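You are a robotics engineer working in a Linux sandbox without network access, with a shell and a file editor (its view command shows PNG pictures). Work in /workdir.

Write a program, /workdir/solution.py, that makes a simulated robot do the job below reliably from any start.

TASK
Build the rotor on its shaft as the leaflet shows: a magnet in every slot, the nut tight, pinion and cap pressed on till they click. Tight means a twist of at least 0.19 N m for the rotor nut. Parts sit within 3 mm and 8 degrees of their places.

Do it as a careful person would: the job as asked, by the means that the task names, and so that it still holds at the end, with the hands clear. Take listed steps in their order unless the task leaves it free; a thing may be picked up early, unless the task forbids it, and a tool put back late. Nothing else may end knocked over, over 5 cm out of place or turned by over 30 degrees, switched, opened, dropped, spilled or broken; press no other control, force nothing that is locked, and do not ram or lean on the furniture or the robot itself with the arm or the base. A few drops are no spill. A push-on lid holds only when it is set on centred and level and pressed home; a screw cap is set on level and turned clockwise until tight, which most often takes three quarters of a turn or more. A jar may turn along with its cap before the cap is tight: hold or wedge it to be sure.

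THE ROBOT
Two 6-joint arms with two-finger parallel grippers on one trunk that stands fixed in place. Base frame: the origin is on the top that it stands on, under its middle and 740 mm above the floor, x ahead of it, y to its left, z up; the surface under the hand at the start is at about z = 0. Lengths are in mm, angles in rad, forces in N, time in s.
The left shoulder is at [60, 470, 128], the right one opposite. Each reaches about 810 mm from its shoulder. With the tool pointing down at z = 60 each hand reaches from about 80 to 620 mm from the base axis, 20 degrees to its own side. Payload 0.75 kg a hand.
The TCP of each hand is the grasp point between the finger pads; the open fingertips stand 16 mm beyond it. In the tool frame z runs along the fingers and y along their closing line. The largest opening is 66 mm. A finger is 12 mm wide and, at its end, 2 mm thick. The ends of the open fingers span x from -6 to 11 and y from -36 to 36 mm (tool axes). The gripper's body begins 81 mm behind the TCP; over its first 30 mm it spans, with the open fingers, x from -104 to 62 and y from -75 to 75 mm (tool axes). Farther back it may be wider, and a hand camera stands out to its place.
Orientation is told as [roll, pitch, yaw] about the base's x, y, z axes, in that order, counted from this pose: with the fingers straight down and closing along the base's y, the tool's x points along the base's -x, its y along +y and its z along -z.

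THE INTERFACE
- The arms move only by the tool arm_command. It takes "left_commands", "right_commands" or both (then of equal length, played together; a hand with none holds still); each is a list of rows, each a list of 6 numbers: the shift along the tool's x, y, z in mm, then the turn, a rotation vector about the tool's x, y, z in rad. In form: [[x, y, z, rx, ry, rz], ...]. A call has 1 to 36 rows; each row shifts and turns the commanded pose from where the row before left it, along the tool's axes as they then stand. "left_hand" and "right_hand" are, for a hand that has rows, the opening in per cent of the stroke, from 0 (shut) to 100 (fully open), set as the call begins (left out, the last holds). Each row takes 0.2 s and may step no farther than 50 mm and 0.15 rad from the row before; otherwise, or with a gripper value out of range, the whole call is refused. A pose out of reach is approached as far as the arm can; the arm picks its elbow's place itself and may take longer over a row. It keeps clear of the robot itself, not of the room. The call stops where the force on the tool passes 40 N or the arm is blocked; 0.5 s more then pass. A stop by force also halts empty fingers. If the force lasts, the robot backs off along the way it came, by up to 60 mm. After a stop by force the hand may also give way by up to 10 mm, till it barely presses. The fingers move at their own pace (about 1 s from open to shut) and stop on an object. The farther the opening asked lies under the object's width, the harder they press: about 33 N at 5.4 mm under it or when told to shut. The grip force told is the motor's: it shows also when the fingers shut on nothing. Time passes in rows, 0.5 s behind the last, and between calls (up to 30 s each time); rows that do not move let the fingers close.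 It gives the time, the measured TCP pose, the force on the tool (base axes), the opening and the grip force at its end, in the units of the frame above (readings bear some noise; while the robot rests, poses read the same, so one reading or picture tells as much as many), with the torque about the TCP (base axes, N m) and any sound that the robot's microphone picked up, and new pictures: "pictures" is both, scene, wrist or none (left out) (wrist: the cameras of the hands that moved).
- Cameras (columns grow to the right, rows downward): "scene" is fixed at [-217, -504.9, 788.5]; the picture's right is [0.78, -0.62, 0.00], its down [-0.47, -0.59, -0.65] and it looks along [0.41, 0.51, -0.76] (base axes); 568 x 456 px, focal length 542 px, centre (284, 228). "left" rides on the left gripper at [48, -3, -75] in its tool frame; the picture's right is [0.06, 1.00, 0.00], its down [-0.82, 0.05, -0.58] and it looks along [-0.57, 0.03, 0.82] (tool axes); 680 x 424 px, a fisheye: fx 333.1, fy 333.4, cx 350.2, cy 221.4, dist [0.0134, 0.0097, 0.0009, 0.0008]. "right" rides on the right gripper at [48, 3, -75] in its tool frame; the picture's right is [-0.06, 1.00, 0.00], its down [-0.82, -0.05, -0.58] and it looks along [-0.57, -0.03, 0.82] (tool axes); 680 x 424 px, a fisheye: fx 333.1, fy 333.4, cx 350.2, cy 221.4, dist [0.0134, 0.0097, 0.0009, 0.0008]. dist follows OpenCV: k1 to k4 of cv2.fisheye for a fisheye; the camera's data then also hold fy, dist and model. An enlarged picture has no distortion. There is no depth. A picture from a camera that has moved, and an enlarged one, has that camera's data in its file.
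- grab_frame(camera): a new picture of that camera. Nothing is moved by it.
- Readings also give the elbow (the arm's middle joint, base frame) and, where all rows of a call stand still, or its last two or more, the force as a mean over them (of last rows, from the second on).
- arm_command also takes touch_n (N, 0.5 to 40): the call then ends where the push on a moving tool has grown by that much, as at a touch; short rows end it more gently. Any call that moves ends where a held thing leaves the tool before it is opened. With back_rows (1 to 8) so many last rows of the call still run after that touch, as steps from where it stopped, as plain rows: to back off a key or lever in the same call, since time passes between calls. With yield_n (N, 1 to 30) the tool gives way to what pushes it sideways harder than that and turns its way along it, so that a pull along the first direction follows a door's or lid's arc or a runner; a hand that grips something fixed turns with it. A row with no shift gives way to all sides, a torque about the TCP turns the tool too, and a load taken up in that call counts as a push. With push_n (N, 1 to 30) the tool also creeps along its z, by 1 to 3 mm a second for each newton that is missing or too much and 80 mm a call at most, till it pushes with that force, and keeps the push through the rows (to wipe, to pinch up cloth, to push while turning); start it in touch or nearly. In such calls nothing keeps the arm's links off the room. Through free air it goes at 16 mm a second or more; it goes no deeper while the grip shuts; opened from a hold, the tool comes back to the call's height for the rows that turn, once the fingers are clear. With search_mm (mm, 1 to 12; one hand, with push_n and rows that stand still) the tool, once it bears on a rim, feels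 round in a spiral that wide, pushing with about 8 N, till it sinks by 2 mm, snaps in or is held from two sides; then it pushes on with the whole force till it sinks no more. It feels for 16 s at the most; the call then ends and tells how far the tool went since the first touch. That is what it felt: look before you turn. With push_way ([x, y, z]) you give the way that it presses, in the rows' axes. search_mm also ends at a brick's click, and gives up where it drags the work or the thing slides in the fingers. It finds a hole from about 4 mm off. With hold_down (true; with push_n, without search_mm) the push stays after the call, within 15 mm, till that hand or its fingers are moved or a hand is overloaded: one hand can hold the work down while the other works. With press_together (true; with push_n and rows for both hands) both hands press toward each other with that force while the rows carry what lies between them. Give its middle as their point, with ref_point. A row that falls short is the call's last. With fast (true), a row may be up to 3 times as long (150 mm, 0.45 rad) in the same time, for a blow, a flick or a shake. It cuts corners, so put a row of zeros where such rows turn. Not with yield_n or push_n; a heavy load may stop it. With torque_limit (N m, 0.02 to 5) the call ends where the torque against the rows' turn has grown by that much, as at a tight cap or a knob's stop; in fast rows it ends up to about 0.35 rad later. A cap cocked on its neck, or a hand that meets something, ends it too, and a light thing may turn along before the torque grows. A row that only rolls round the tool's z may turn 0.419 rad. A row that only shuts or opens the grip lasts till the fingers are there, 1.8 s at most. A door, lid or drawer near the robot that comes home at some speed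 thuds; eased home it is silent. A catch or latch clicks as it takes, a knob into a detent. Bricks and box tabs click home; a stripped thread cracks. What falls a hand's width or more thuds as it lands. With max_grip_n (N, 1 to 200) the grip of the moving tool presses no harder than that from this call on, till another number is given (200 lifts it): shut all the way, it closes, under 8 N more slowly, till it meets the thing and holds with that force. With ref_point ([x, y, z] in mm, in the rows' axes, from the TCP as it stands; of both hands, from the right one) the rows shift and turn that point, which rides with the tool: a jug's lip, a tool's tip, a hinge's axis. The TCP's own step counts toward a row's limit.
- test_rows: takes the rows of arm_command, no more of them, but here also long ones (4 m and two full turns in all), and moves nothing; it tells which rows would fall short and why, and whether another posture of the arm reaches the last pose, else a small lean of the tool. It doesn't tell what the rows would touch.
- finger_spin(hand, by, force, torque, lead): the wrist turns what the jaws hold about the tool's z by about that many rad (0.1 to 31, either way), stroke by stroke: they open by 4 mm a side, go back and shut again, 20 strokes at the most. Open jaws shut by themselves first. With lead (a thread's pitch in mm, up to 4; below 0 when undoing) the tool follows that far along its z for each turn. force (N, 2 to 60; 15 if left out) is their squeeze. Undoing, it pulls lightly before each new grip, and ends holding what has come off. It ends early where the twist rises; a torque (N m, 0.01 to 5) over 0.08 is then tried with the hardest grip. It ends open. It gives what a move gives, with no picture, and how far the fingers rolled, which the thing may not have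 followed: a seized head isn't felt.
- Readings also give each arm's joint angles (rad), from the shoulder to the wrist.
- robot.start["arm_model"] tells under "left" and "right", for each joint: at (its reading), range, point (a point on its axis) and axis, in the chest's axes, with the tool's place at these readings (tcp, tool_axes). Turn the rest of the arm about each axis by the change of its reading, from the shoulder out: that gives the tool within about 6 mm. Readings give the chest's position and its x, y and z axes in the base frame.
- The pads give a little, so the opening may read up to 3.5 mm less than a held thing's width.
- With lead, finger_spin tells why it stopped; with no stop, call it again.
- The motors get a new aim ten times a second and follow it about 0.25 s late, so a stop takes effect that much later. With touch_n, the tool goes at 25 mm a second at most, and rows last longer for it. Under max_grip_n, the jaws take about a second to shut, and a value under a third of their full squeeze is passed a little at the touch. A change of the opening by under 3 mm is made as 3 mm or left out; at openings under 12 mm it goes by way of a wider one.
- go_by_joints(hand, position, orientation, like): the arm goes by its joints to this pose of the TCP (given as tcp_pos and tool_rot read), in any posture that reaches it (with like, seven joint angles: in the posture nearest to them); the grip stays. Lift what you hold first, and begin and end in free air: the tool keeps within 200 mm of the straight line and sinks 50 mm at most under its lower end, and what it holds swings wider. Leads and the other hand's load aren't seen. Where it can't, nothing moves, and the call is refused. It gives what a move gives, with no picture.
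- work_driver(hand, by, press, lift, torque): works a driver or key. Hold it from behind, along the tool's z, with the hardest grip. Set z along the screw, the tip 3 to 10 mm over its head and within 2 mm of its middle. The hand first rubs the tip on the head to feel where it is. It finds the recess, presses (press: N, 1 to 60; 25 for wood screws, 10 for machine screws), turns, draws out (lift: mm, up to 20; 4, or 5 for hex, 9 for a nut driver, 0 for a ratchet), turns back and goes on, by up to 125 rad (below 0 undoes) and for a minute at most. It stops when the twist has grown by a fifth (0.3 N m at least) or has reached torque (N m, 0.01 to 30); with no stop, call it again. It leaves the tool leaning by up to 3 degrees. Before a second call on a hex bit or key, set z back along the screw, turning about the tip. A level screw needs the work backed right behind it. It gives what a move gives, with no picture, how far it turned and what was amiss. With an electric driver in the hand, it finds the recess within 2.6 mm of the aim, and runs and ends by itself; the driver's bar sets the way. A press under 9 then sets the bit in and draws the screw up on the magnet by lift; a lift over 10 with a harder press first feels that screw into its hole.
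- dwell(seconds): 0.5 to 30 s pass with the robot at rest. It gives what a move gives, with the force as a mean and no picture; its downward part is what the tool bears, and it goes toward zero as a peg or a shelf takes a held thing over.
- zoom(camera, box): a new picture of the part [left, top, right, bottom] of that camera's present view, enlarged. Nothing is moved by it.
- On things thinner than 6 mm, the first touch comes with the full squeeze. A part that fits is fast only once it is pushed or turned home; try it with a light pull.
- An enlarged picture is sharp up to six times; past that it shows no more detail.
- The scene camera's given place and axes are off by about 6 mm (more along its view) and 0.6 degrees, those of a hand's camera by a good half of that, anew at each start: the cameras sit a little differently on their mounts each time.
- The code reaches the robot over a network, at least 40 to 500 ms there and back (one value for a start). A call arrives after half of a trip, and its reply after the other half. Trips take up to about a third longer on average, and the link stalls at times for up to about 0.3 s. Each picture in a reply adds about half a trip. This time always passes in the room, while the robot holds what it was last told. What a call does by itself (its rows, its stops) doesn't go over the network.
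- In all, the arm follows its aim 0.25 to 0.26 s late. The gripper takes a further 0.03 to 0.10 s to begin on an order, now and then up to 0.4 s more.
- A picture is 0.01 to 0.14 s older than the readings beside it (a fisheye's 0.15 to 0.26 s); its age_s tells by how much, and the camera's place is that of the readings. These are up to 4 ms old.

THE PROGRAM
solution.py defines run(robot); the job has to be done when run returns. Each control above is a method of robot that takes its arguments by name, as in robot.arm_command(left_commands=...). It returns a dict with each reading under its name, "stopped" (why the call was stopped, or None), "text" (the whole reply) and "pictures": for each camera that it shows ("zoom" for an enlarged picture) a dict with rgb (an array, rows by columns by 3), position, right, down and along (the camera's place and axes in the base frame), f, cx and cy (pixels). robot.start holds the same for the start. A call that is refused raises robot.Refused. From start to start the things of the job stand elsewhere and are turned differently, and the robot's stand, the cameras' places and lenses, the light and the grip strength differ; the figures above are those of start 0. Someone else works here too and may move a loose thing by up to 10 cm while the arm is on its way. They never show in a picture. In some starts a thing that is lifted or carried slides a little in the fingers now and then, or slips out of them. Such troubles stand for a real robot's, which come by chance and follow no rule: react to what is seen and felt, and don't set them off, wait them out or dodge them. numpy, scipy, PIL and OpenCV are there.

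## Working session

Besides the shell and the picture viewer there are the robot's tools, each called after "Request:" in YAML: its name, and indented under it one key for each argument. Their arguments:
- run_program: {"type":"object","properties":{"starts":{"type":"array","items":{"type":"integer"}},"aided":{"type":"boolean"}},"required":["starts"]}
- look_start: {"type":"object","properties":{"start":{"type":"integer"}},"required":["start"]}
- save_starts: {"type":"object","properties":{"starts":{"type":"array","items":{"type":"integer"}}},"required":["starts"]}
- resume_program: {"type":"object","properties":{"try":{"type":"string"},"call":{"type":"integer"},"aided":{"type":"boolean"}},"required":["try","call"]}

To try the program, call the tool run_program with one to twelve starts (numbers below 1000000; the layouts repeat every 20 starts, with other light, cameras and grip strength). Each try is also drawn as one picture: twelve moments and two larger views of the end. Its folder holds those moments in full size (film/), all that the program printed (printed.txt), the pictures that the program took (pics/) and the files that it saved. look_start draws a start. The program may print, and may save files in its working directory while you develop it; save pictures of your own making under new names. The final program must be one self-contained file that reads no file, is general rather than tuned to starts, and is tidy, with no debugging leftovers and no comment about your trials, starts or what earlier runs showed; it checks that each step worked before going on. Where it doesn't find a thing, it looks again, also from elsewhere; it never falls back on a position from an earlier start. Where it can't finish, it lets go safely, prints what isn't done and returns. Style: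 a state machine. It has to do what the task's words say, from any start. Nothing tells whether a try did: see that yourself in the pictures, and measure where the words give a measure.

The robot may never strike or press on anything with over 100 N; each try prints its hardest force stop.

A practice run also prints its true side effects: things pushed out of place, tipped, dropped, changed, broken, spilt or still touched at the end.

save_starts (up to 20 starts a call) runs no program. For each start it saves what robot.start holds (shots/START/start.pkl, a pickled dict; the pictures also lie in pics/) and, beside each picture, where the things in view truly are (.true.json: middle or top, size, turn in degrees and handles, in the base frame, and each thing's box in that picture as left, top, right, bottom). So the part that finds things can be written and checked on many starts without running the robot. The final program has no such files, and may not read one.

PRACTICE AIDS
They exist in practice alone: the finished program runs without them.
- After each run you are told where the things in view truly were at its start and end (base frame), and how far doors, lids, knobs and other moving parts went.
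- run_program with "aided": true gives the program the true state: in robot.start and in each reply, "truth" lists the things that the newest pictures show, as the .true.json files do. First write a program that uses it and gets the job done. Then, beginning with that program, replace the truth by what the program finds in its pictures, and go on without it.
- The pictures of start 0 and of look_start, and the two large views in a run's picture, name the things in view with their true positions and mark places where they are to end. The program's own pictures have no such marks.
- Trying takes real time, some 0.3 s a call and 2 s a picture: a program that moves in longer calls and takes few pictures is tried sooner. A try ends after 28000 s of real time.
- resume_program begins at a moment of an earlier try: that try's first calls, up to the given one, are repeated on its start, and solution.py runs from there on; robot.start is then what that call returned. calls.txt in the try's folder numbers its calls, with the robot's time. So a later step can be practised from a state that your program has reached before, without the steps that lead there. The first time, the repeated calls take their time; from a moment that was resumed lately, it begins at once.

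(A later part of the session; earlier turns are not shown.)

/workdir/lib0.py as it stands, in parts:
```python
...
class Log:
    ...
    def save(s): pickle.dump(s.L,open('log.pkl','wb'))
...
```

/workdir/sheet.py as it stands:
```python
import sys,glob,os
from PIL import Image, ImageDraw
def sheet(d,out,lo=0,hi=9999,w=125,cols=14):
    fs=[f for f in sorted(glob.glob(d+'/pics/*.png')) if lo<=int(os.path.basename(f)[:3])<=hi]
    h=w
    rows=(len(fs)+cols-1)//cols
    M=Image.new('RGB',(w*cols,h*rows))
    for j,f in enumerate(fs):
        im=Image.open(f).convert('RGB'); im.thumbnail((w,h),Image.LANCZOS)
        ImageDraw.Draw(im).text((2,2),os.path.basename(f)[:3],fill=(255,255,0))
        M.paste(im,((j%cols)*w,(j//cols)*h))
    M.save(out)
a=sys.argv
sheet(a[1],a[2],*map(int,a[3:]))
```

View /tmp/a.png

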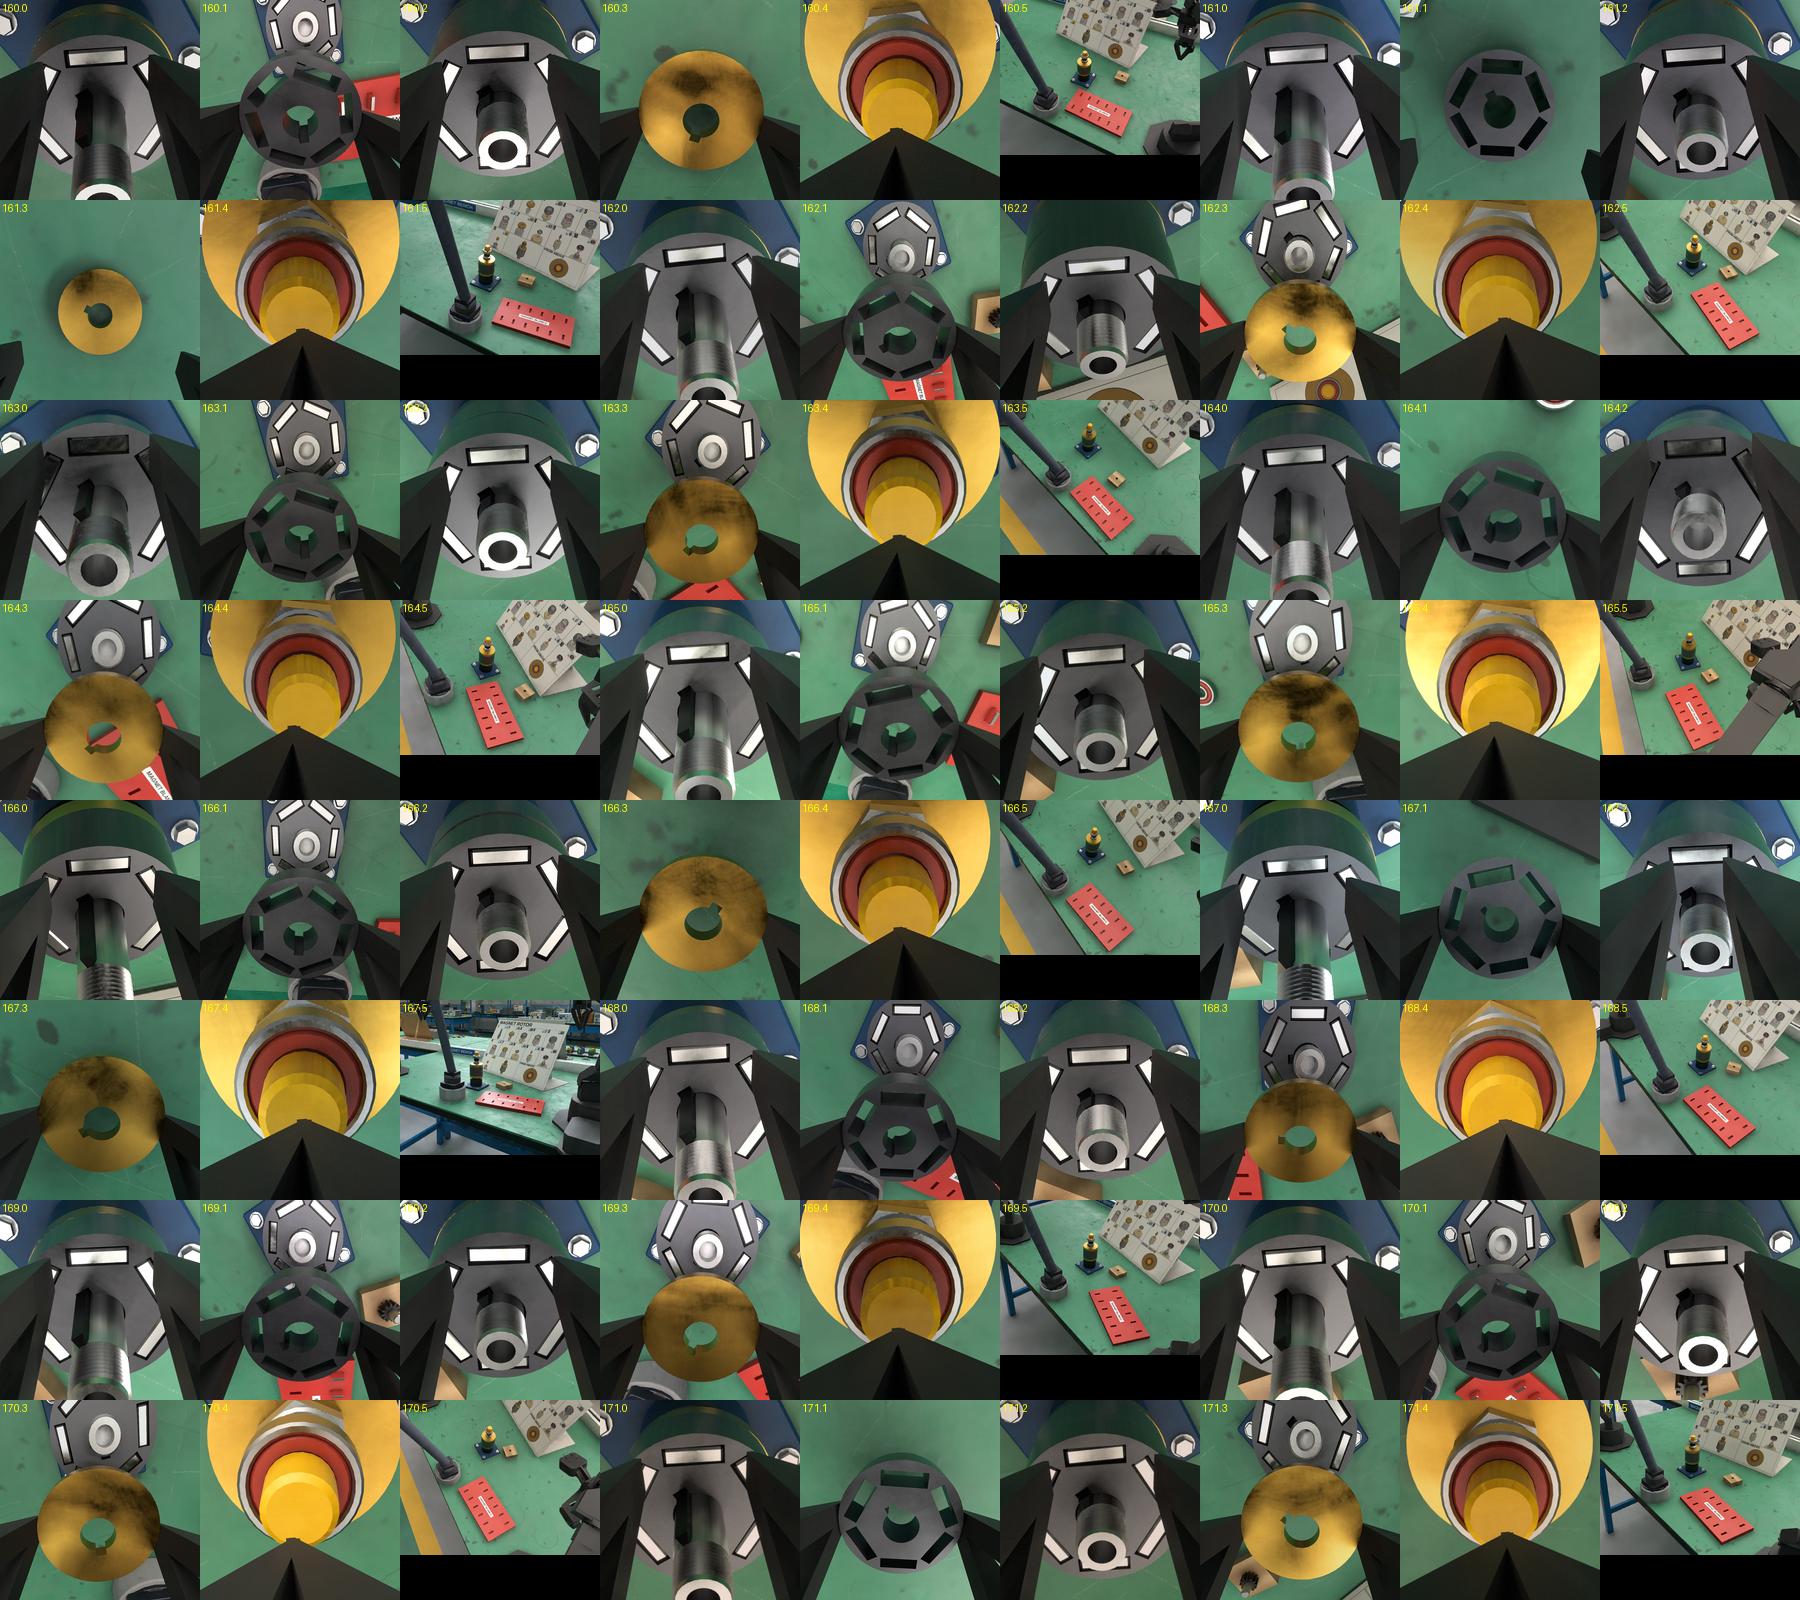

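```bash
cd /workdir; python3 - <<'E'
import glob,os
from PIL import Image, ImageDraw
rows=[]
for s in range(160,172):
    fs=sorted(glob.glob(f'runs/065_start{s}/pics/*.png'))
    fs=[f for f in fs if int(os.path.basename(f)[:3])>0]
    wide=[i for i,f in enumerate(fs) if 'zoom' not in f]
    for i in wide[8::4]:
        rows.append((s,fs[i-3:i+1]+fs[i+4:i+7]))
w=128
M=Image.new('RGB',(w*14+20,w*((len(rows)+1)//2)))
for r,(s,fs) in enumerate(rows):
    for j,f in enumerate(fs):
        im=Image.open(f).convert('RGB'); im.thumbnail((w,w),Image.LANCZOS)
        ImageDraw.Draw(im).text((2,2),f'{s}:'+os.path.basename(f)[:3],fill=(255,255,0))
        M.paste(im,(j*w+(r%2)*(7*w+20),(r//2)*w))
M.save('/tmp/a.png')
E
python3 sheet.py runs/065_start164 /tmp/b.png 280 612 125 14; awk '$4=="go_by_joints"{printf "%s@%s ",$1,$2}' runs/065_start168/calls.txt; echo; awk '$4=="go_by_joints"{printf "%s@%s ",$1,$2}' runs/065_start160/calls.txt; echo; sed -n 38,56p runs/065_start168/calls.txt | tr '\n' ';'
```

```text
1@0.9 3@7.3 47@111.6 393@856.5 402@870.6 410@883.1 420@899.2 432@922.6 440@938.0 448@945.3 483@1015.4 505@1061.2 516@1081.2 525@1097.0 533@1110.0 588@1210.7 
1@0.9 3@6.5 391@818.9 400@832.9 408@845.5 420@864.8 434@887.2 443@909.7 450@915.9 489@991.1 515@1042.7 530@1074.7 539@1090.3 547@1103.8 573@1152.9 
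38 91.4 s arm_command;39 91.6 s zoom;40 97.4 s arm_command;41 97.7 s zoom;42 103.3 s arm_command;43 103.5 s zoom;44 107.3 s arm_command;45 109.0 s arm_command;46 110.7 s arm_command;47 111.6 s go_by_joints;48 113.3 s arm_command;49 118.3 s arm_command;50 118.5 s grab_frame;51 121.2 s arm_command;52 121.4 s grab_frame;53 124.4 s arm_command;54 124.7 s grab_frame;55 127.1 s arm_command;56 127.3 s grab_frame;
```

View /tmp/a.png

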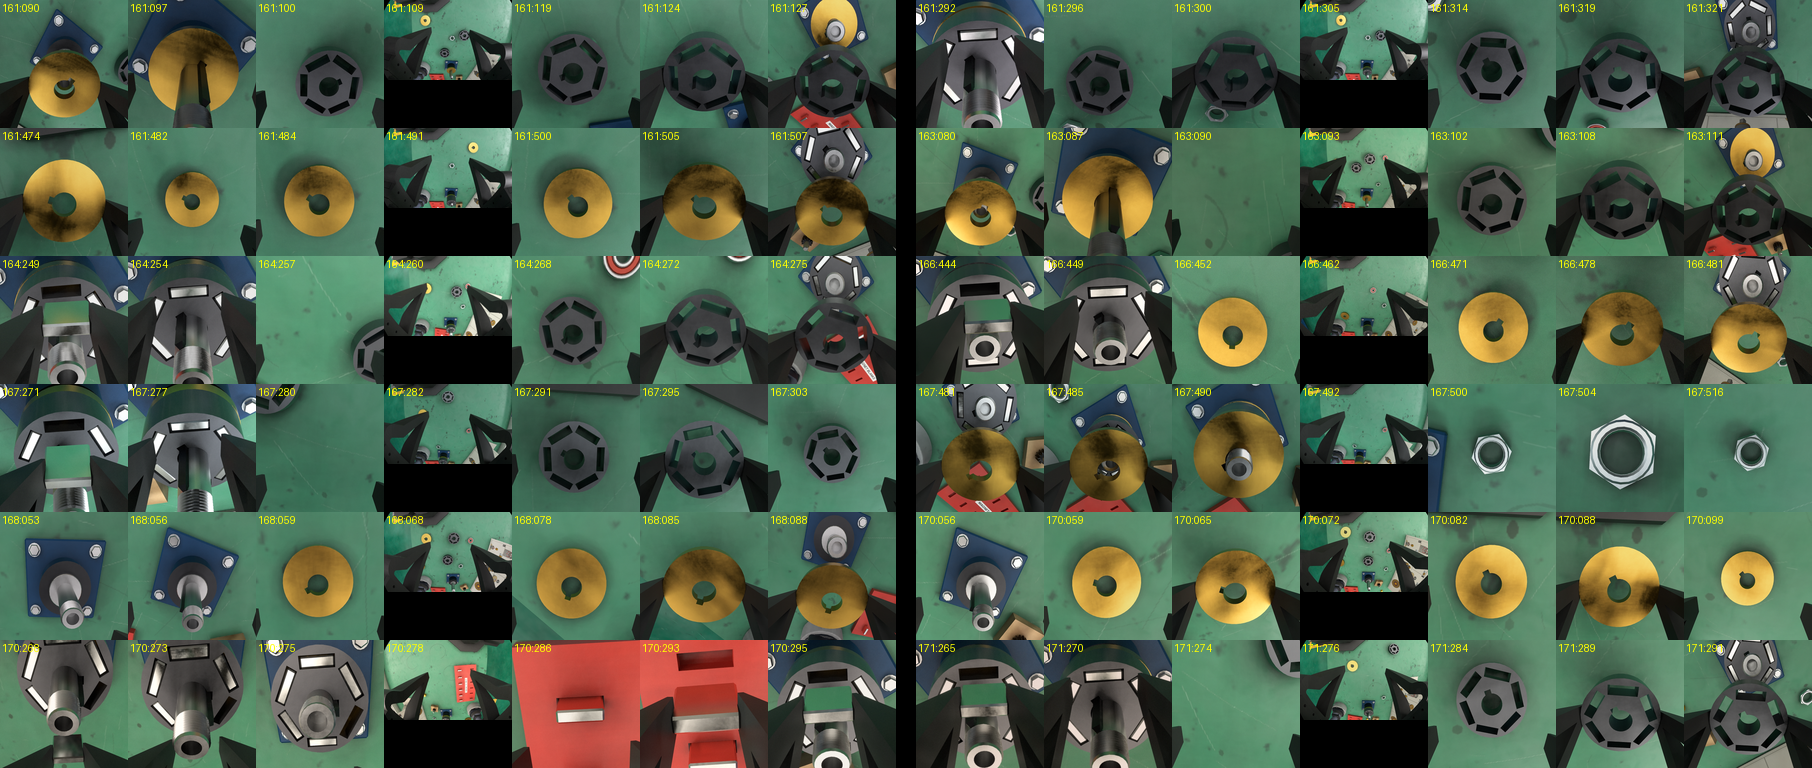

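View /tmp/b.png

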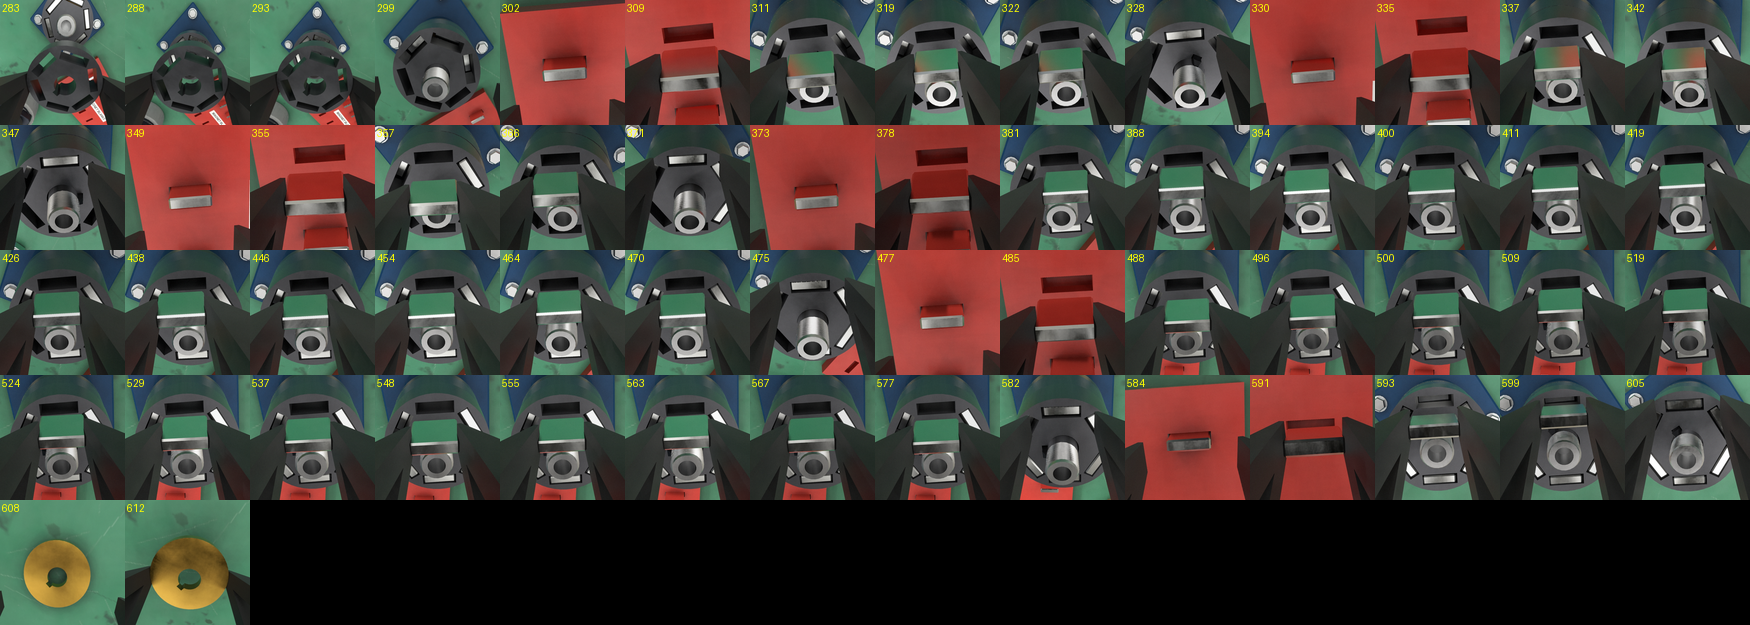

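```bash
cd /workdir; cmp solution.py bak/final_062.py && cat > solution.py <<'E'
def run(robot):
    print(robot.start["stopped"], robot.start["left_width"], robot.start["left_tcp_pos"], robot.start["left_wrist_force"])
E
python3 - <<'E'
for s in (161,166,168,170):
    L=[l.split() for l in open(f'/workdir/runs/065_start{s}/calls.txt')]
    for i,l in enumerate(L):
        if i>30 and l[3]=='go_by_joints' and any(m[3]=='grab_frame' for m in L[i:i+6]):
            print(s,' '.join(f'{m[0]}:{m[1]}:{m[3][:4]}' for m in L[i-6:i+2]))
E
```

```text
161 74:163.9:zoom 75:169.9:arm_ 76:169.9:zoom 77:173.8:arm_ 78:175.4:arm_ 79:177.0:arm_ 80:177.8:go_b 81:179.4:arm_
161 253:523.9:zoom 254:527.6:arm_ 255:529.1:arm_ 256:531.5:arm_ 257:531.6:zoom 258:533.9:arm_ 259:534.7:go_b 260:536.3:arm_
161 430:864.9:zoom 431:869.1:arm_ 432:869.2:zoom 433:872.6:arm_ 434:874.2:arm_ 435:876.4:arm_ 436:877.2:go_b 437:879.2:arm_
166 401:852.0:zoom 402:855.5:arm_ 403:857.2:arm_ 404:858.9:arm_ 405:860.6:arm_ 406:862.2:arm_ 407:863.1:go_b 408:864.8:arm_
168 41:97.7:zoom 42:103.3:arm_ 43:103.5:zoom 44:107.3:arm_ 45:109.0:arm_ 46:110.7:arm_ 47:111.6:go_b 48:113.3:arm_
170 44:110.2:arm_ 45:112.0:arm_ 46:113.7:arm_ 47:116.3:arm_ 48:116.6:zoom 49:119.4:arm_ 50:120.4:go_b 51:122.2:arm_
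```

Request:
resume_program:
  try: "065_start168"
  call: 46

```text
start 168: the program ran to its end; ended at 111 s after 0 calls; force stops 0; side effects: none; picture: runs/066_start168/film.png
truly, at the start (base frame, mm): brass end ring middle [32.0, 192.0, 4.0], turned -151.0 degrees; brass end ring middle [49.0, 297.0, 4.0], turned 171.0 degrees; slotted rotor core middle [164.0, 184.0, 10.0], turned 168.0 degrees; slotted rotor core middle [192.0, 302.0, 10.0], turned -163.0 degrees; rotor magnet middle [58.0, -85.0, 16.0], turned -88.0 degrees; rotor magnet middle [60.0, -121.0, 16.0], turned -88.0 degrees; rotor magnet middle [61.0, -157.0, 16.0], turned -88.0 degrees; rotor magnet middle [63.0, -193.0, 16.0], turned -88.0 degrees; rotor magnet middle [64.0, -229.0, 16.0], turned -88.0 degrees; rotor magnet middle [66.0, -265.0, 16.0], turned -88.0 degrees; rotor magnet middle [124.0, -82.0, 16.0], turned -88.0 degrees; rotor magnet middle [125.0, -118.0, 16.0], turned -88.0 degrees; rotor magnet middle [127.0, -154.0, 16.0], turned -88.0 degrees; rotor magnet middle [129.0, -190.0, 16.0], turned -88.0 degrees; rotor magnet middle [130.0, -226.0, 16.0], turned -88.0 degrees; rotor magnet middle [132.0, -262.0, 16.0], turned -88.0 degrees
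truly, at the end (base frame, mm): brass end ring middle [-6.0, 134.0, 4.0], turned -153.0 degrees; brass end ring middle [49.0, 297.0, 4.0], turned 171.0 degrees; slotted rotor core middle [164.0, 184.0, 10.0], turned 168.0 degrees; slotted rotor core middle [192.0, 302.0, 10.0], turned -163.0 degrees; rotor magnet middle [58.0, -85.0, 16.0], turned -88.0 degrees; rotor magnet middle [60.0, -121.0, 16.0], turned -88.0 degrees; rotor magnet middle [61.0, -157.0, 16.0], turned -88.0 degrees; rotor magnet middle [63.0, -193.0, 16.0], turned -88.0 degrees; rotor magnet middle [64.0, -229.0, 16.0], turned -88.0 degrees; rotor magnet middle [66.0, -265.0, 16.0], turned -88.0 degrees; rotor magnet middle [124.0, -82.0, 16.0], turned -88.0 degrees; rotor magnet middle [125.0, -118.0, 16.0], turned -88.0 degrees; rotor magnet middle [127.0, -154.0, 16.0], turned -88.0 degrees; rotor magnet middle [129.0, -190.0, 16.0], turned -88.0 degrees; rotor magnet middle [130.0, -226.0, 16.0], turned -88.0 degrees; rotor magnet middle [132.0, -262.0, 16.0], turned -88.0 degrees
None 0.0 [29.6, 189.8, 16.5] [-1.1, -2.1, -0.7]
```

Request:
resume_program:
  try: "065_start170"
  call: 49

```text
start 170: the program ran to its end; ended at 120 s after 0 calls; force stops 0; side effects: none; picture: runs/067_start170/film.png
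truly, at the start (base frame, mm): brass end ring middle [30.0, 148.0, 4.0], turned -164.0 degrees; brass end ring middle [69.0, 320.0, 4.0], turned 118.0 degrees; slotted rotor core middle [191.0, 166.0, 10.0], turned 133.0 degrees; slotted rotor core middle [192.0, 299.0, 10.0], turned -158.0 degrees; rotor magnet middle [35.0, -100.0, 16.0], turned -86.0 degrees; rotor magnet middle [37.0, -136.0, 16.0], turned -86.0 degrees; rotor magnet middle [40.0, -171.0, 16.0], turned -86.0 degrees; rotor magnet middle [42.0, -207.0, 16.0], turned -86.0 degrees; rotor magnet middle [44.0, -243.0, 16.0], turned -86.0 degrees; rotor magnet middle [47.0, -279.0, 16.0], turned -86.0 degrees; rotor magnet middle [101.0, -95.0, 16.0], turned -86.0 degrees; rotor magnet middle [103.0, -131.0, 16.0], turned -86.0 degrees; rotor magnet middle [105.0, -167.0, 16.0], turned -86.0 degrees; rotor magnet middle [108.0, -203.0, 16.0], turned -86.0 degrees; rotor magnet middle [110.0, -239.0, 16.0], turned -86.0 degrees; rotor magnet middle [113.0, -275.0, 16.0], turned -86.0 degrees
truly, at the end (base frame, mm): brass end ring middle [21.0, 145.0, 4.0], turned -164.0 degrees; brass end ring middle [69.0, 320.0, 4.0], turned 118.0 degrees; slotted rotor core middle [191.0, 166.0, 10.0], turned 133.0 degrees; slotted rotor core middle [192.0, 299.0, 10.0], turned -158.0 degrees; rotor magnet middle [35.0, -100.0, 16.0], turned -86.0 degrees; rotor magnet middle [37.0, -136.0, 16.0], turned -86.0 degrees; rotor magnet middle [40.0, -171.0, 16.0], turned -86.0 degrees; rotor magnet middle [42.0, -207.0, 16.0], turned -86.0 degrees; rotor magnet middle [44.0, -243.0, 16.0], turned -86.0 degrees; rotor magnet middle [47.0, -279.0, 16.0], turned -86.0 degrees; rotor magnet middle [101.0, -95.0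, 16.0], turned -86.0 degrees; rotor magnet middle [103.0, -131.0, 16.0], turned -86.0 degrees; rotor magnet middle [105.0, -167.0, 16.0], turned -86.0 degrees; rotor magnet middle [108.0, -203.0, 16.0], turned -86.0 degrees; rotor magnet middle [110.0, -239.0, 16.0], turned -86.0 degrees; rotor magnet middle [113.0, -275.0, 16.0], turned -86.0 degrees
stopped in row 7 (left hand): the held thing left the tool; the commanded pose is now the measured one 0.0 [24.6, 136.0, 153.6] [0.4, -3.9, 3.6]
```

Request:
resume_program:
  try: "065_start161"
  call: 258

```text
start 161: the program ran to its end; ended at 534 s after 0 calls; force stops 0; side effects: none; picture: runs/068_start161/film.png
truly, at the start (base frame, mm): brass end ring middle [40.0, 95.0, 4.0], turned -160.0 degrees; brass end ring middle [41.0, 322.0, 4.0], turned 154.0 degrees; slotted rotor core middle [153.0, 143.0, 10.0], turned -172.0 degrees; slotted rotor core middle [251.0, 319.0, 10.0], turned -179.0 degrees; rotor magnet middle [63.0, -90.0, 16.0], turned -81.0 degrees; rotor magnet middle [68.0, -126.0, 16.0], turned -81.0 degrees; rotor magnet middle [73.0, -161.0, 16.0], turned -81.0 degrees; rotor magnet middle [79.0, -197.0, 16.0], turned -81.0 degrees; rotor magnet middle [84.0, -233.0, 16.0], turned -81.0 degrees; rotor magnet middle [89.0, -268.0, 16.0], turned -81.0 degrees; rotor magnet middle [128.0, -80.0, 16.0], turned -81.0 degrees; rotor magnet middle [133.0, -116.0, 16.0], turned -81.0 degrees; rotor magnet middle [138.0, -152.0, 16.0], turned -81.0 degrees; rotor magnet middle [144.0, -187.0, 16.0], turned -81.0 degrees; rotor magnet middle [149.0, -223.0, 16.0], turned -81.0 degrees; rotor magnet middle [154.0, -259.0, 16.0], turned -81.0 degrees
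truly, at the end (base frame, mm): brass end ring middle [200.0, 40.0, 50.0], turned 180.0 degrees; brass end ring middle [41.0, 322.0, 4.0], turned 154.0 degrees; slotted rotor core middle [200.0, 39.0, 64.0], turned 178.0 degrees; slotted rotor core middle [256.0, 253.0, 10.0], turned -179.0 degrees; rotor magnet middle [128.0, -80.0, 16.0], turned -82.0 degrees; rotor magnet middle [134.0, -116.0, 16.0], turned -82.0 degrees; rotor magnet middle [139.0, -152.0, 16.0], turned -82.0 degrees; rotor magnet middle [144.0, -187.0, 16.0], turned -82.0 degrees; rotor magnet middle [149.0, -223.0, 16.0], turned -82.0 degrees; rotor magnet middle [155.0, -258.0, 16.0], turned -82.0 degrees; pinion bearing middle [347.0, 207.0, 5.0], turned -102.0 degrees; rotor nut middle [189.0, 235.0, 5.0], turned -121.0 degrees; sun pinion middle [275.0, -87.0, 30.0], turned -85.0 degrees; retaining cap middle [210.0, -228.0, 8.0], turned -116.0 degrees; rotor shaft middle [200.0, 40.0, 63.0], turned 180.0 degrees; pinion block middle [275.0, -87.0, 10.0], turned -85.0 degrees
stopped in row 6 (left hand): the held thing left the tool; the commanded pose is now the measured one 0.0 [254.3, 254.6, 126.9] [1.1, -0.7, 1.8]
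```

Request:
resume_program:
  try: "065_start166"
  call: 406

```text
start 166: the program ran to its end; ended at 862 s after 0 calls; force stops 0; side effects: none; picture: runs/069_start166/film.png
truly, at the start (base frame, mm): brass end ring middle [58.0, 150.0, 4.0], turned -149.0 degrees; brass end ring middle [63.0, 311.0, 4.0], turned 140.0 degrees; slotted rotor core middle [103.0, 63.0, 10.0], turned 168.0 degrees; slotted rotor core middle [193.0, 181.0, 10.0], turned -135.0 degrees; rotor magnet middle [23.0, -97.0, 16.0], turned -86.0 degrees; rotor magnet middle [26.0, -133.0, 16.0], turned -86.0 degrees; rotor magnet middle [28.0, -169.0, 16.0], turned -86.0 degrees; rotor magnet middle [30.0, -205.0, 16.0], turned -86.0 degrees; rotor magnet middle [33.0, -241.0, 16.0], turned -86.0 degrees; rotor magnet middle [35.0, -277.0, 16.0], turned -86.0 degrees; rotor magnet middle [89.0, -93.0, 16.0], turned -86.0 degrees; rotor magnet middle [91.0, -129.0, 16.0], turned -86.0 degrees; rotor magnet middle [94.0, -165.0, 16.0], turned -86.0 degrees; rotor magnet middle [96.0, -201.0, 16.0], turned -86.0 degrees; rotor magnet middle [99.0, -237.0, 16.0], turned -86.0 degrees; rotor magnet middle [101.0, -273.0, 16.0], turned -86.0 degrees
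truly, at the end (base frame, mm): brass end ring middle [53.0, 87.0, 4.0], turned -149.0 degrees; brass end ring middle [200.0, 40.0, 50.0], turned -179.0 degrees; slotted rotor core middle [201.0, 40.0, 84.0], turned 180.0 degrees; slotted rotor core middle [200.0, 41.0, 64.0], turned -178.0 degrees; pinion bearing middle [210.0, 265.0, 5.0], turned -57.0 degrees; rotor nut middle [285.0, 183.0, 5.0], turned -113.0 degrees; sun pinion middle [265.0, -93.0, 30.0], turned -99.0 degrees; retaining cap middle [190.0, -166.0, 8.0], turned -107.0 degrees; rotor shaft middle [200.0, 40.0, 63.0], turned -180.0 degrees; pinion block middle [265.0, -93.0, 10.0], turned -99.0 degrees; magnet comb middle [62.0, -185.0, 6.0], turned -86.0 degrees; leaflet middle [468.0, 52.0, 133.0], turned -102.0 degrees
None 0.0 [65.8, 156.3, 19.2] [-0.2, 3.7, 0.9]
```

Request:
resume_program:
  try: "062_start156"
  call: 405

```text
start 156: the program ran to its end; ended at 851 s after 0 calls; force stops 0; side effects: none; picture: runs/070_start156/film.png
truly, at the start (base frame, mm): brass end ring middle [85.0, 108.0, 4.0], turned 163.0 degrees; brass end ring middle [48.0, 324.0, 4.0], turned -175.0 degrees; slotted rotor core middle [212.0, 179.0, 10.0], turned 176.0 degrees; slotted rotor core middle [179.0, 289.0, 10.0], turned -178.0 degrees; rotor magnet middle [80.0, -89.0, 16.0], turned -86.0 degrees; rotor magnet middle [83.0, -125.0, 16.0], turned -86.0 degrees; rotor magnet middle [85.0, -161.0, 16.0], turned -86.0 degrees; rotor magnet middle [87.0, -197.0, 16.0], turned -86.0 degrees; rotor magnet middle [90.0, -233.0, 16.0], turned -86.0 degrees; rotor magnet middle [92.0, -268.0, 16.0], turned -86.0 degrees; rotor magnet middle [146.0, -84.0, 16.0], turned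 -86.0 degrees; rotor magnet middle [149.0, -120.0, 16.0], turned -86.0 degrees; rotor magnet middle [151.0, -156.0, 16.0], turned -86.0 degrees; rotor magnet middle [153.0, -192.0, 16.0], turned -86.0 degrees; rotor magnet middle [156.0, -228.0, 16.0], turned -86.0 degrees; rotor magnet middle [158.0, -264.0, 16.0], turned -86.0 degrees
truly, at the end (base frame, mm): brass end ring middle [200.0, 40.0, 50.0], turned 180.0 degrees; brass end ring middle [46.0, 325.0, 4.0], turned -175.0 degrees; slotted rotor core middle [200.0, 40.0, 64.0], turned 179.0 degrees; slotted rotor core middle [201.0, 40.0, 84.0], turned 179.0 degrees; rotor magnet middle [183.0, 51.0, 64.0], turned 149.0 degrees; rotor magnet middle [200.0, 61.0, 64.0], turned 89.0 degrees; rotor magnet middle [218.0, 50.0, 64.0], turned 29.0 degrees; rotor magnet middle [218.0, 29.0, 64.0], turned -31.0 degrees; rotor magnet middle [200.0, 19.0, 64.0], turned -91.0 degrees; rotor magnet middle [182.0, 30.0, 64.0], turned -151.0 degrees; rotor magnet middle [183.0, 51.0, 84.0], turned -30.0 degrees; rotor magnet middle [201.0, 61.0, 84.0], turned 89.0 degrees; rotor magnet middle [219.0, 51.0, 84.0], turned 29.0 degrees; rotor magnet middle [219.0, 29.0, 84.0], turned -31.0 degrees; rotor magnet middle [200.0, 19.0, 84.0], turned -90.0 degrees; rotor magnet middle [182.0, 30.0, 84.0], turned -150.0 degrees
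stopped in row 5 (left hand): the held thing left the tool; the commanded pose is now the measured one 0.0 [47.5, 320.6, 106.3] [0.4, 1.2, -0.4]
```

```bash
cd /workdir; cp bak/final_062.py solution.py; md5sum solution.py; cmp solution.py runs/065_start171/solution.py && echo "same as the file of the last run"; grep -n "open(\|truth\|pickle\|import " solution.py
```

```text
7bf3a4a0c490a9d79abd01ea5dc791cf  solution.py
same as the file of the last run
6:import re
7:from collections import Counter, namedtuple
8:from contextlib import suppress
9:from itertools import product
11:import cv2
12:import numpy as np
13:from scipy.spatial.transform import Rotation
```

```bash
cd /workdir; md5sum solution.py bak/final_062.py; cmp solution.py runs/065_start171/solution.py && cmp solution.py runs/062_start148/solution.py && echo "same file as in both final runs"; grep -h "nut is" runs/062_start*/printed.txt runs/065_start*/printed.txt | awk '{print $6}' | sort | sed -n '1p;$p'; grep -h "its click was heard" runs/062_start*/printed.txt runs/065_start*/printed.txt | sort | uniq -c; grep -l "Not done" runs/062_start*/printed.txt runs/065_start*/printed.txt | wc -l
```

```text
7bf3a4a0c490a9d79abd01ea5dc791cf  solution.py
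7bf3a4a0c490a9d79abd01ea5dc791cf  bak/final_062.py
same file as in both final runs
0.38
0.46
     24 The cap is pressed on; its click was heard.
     24 The pinion is pressed on; its click was heard.
0
```

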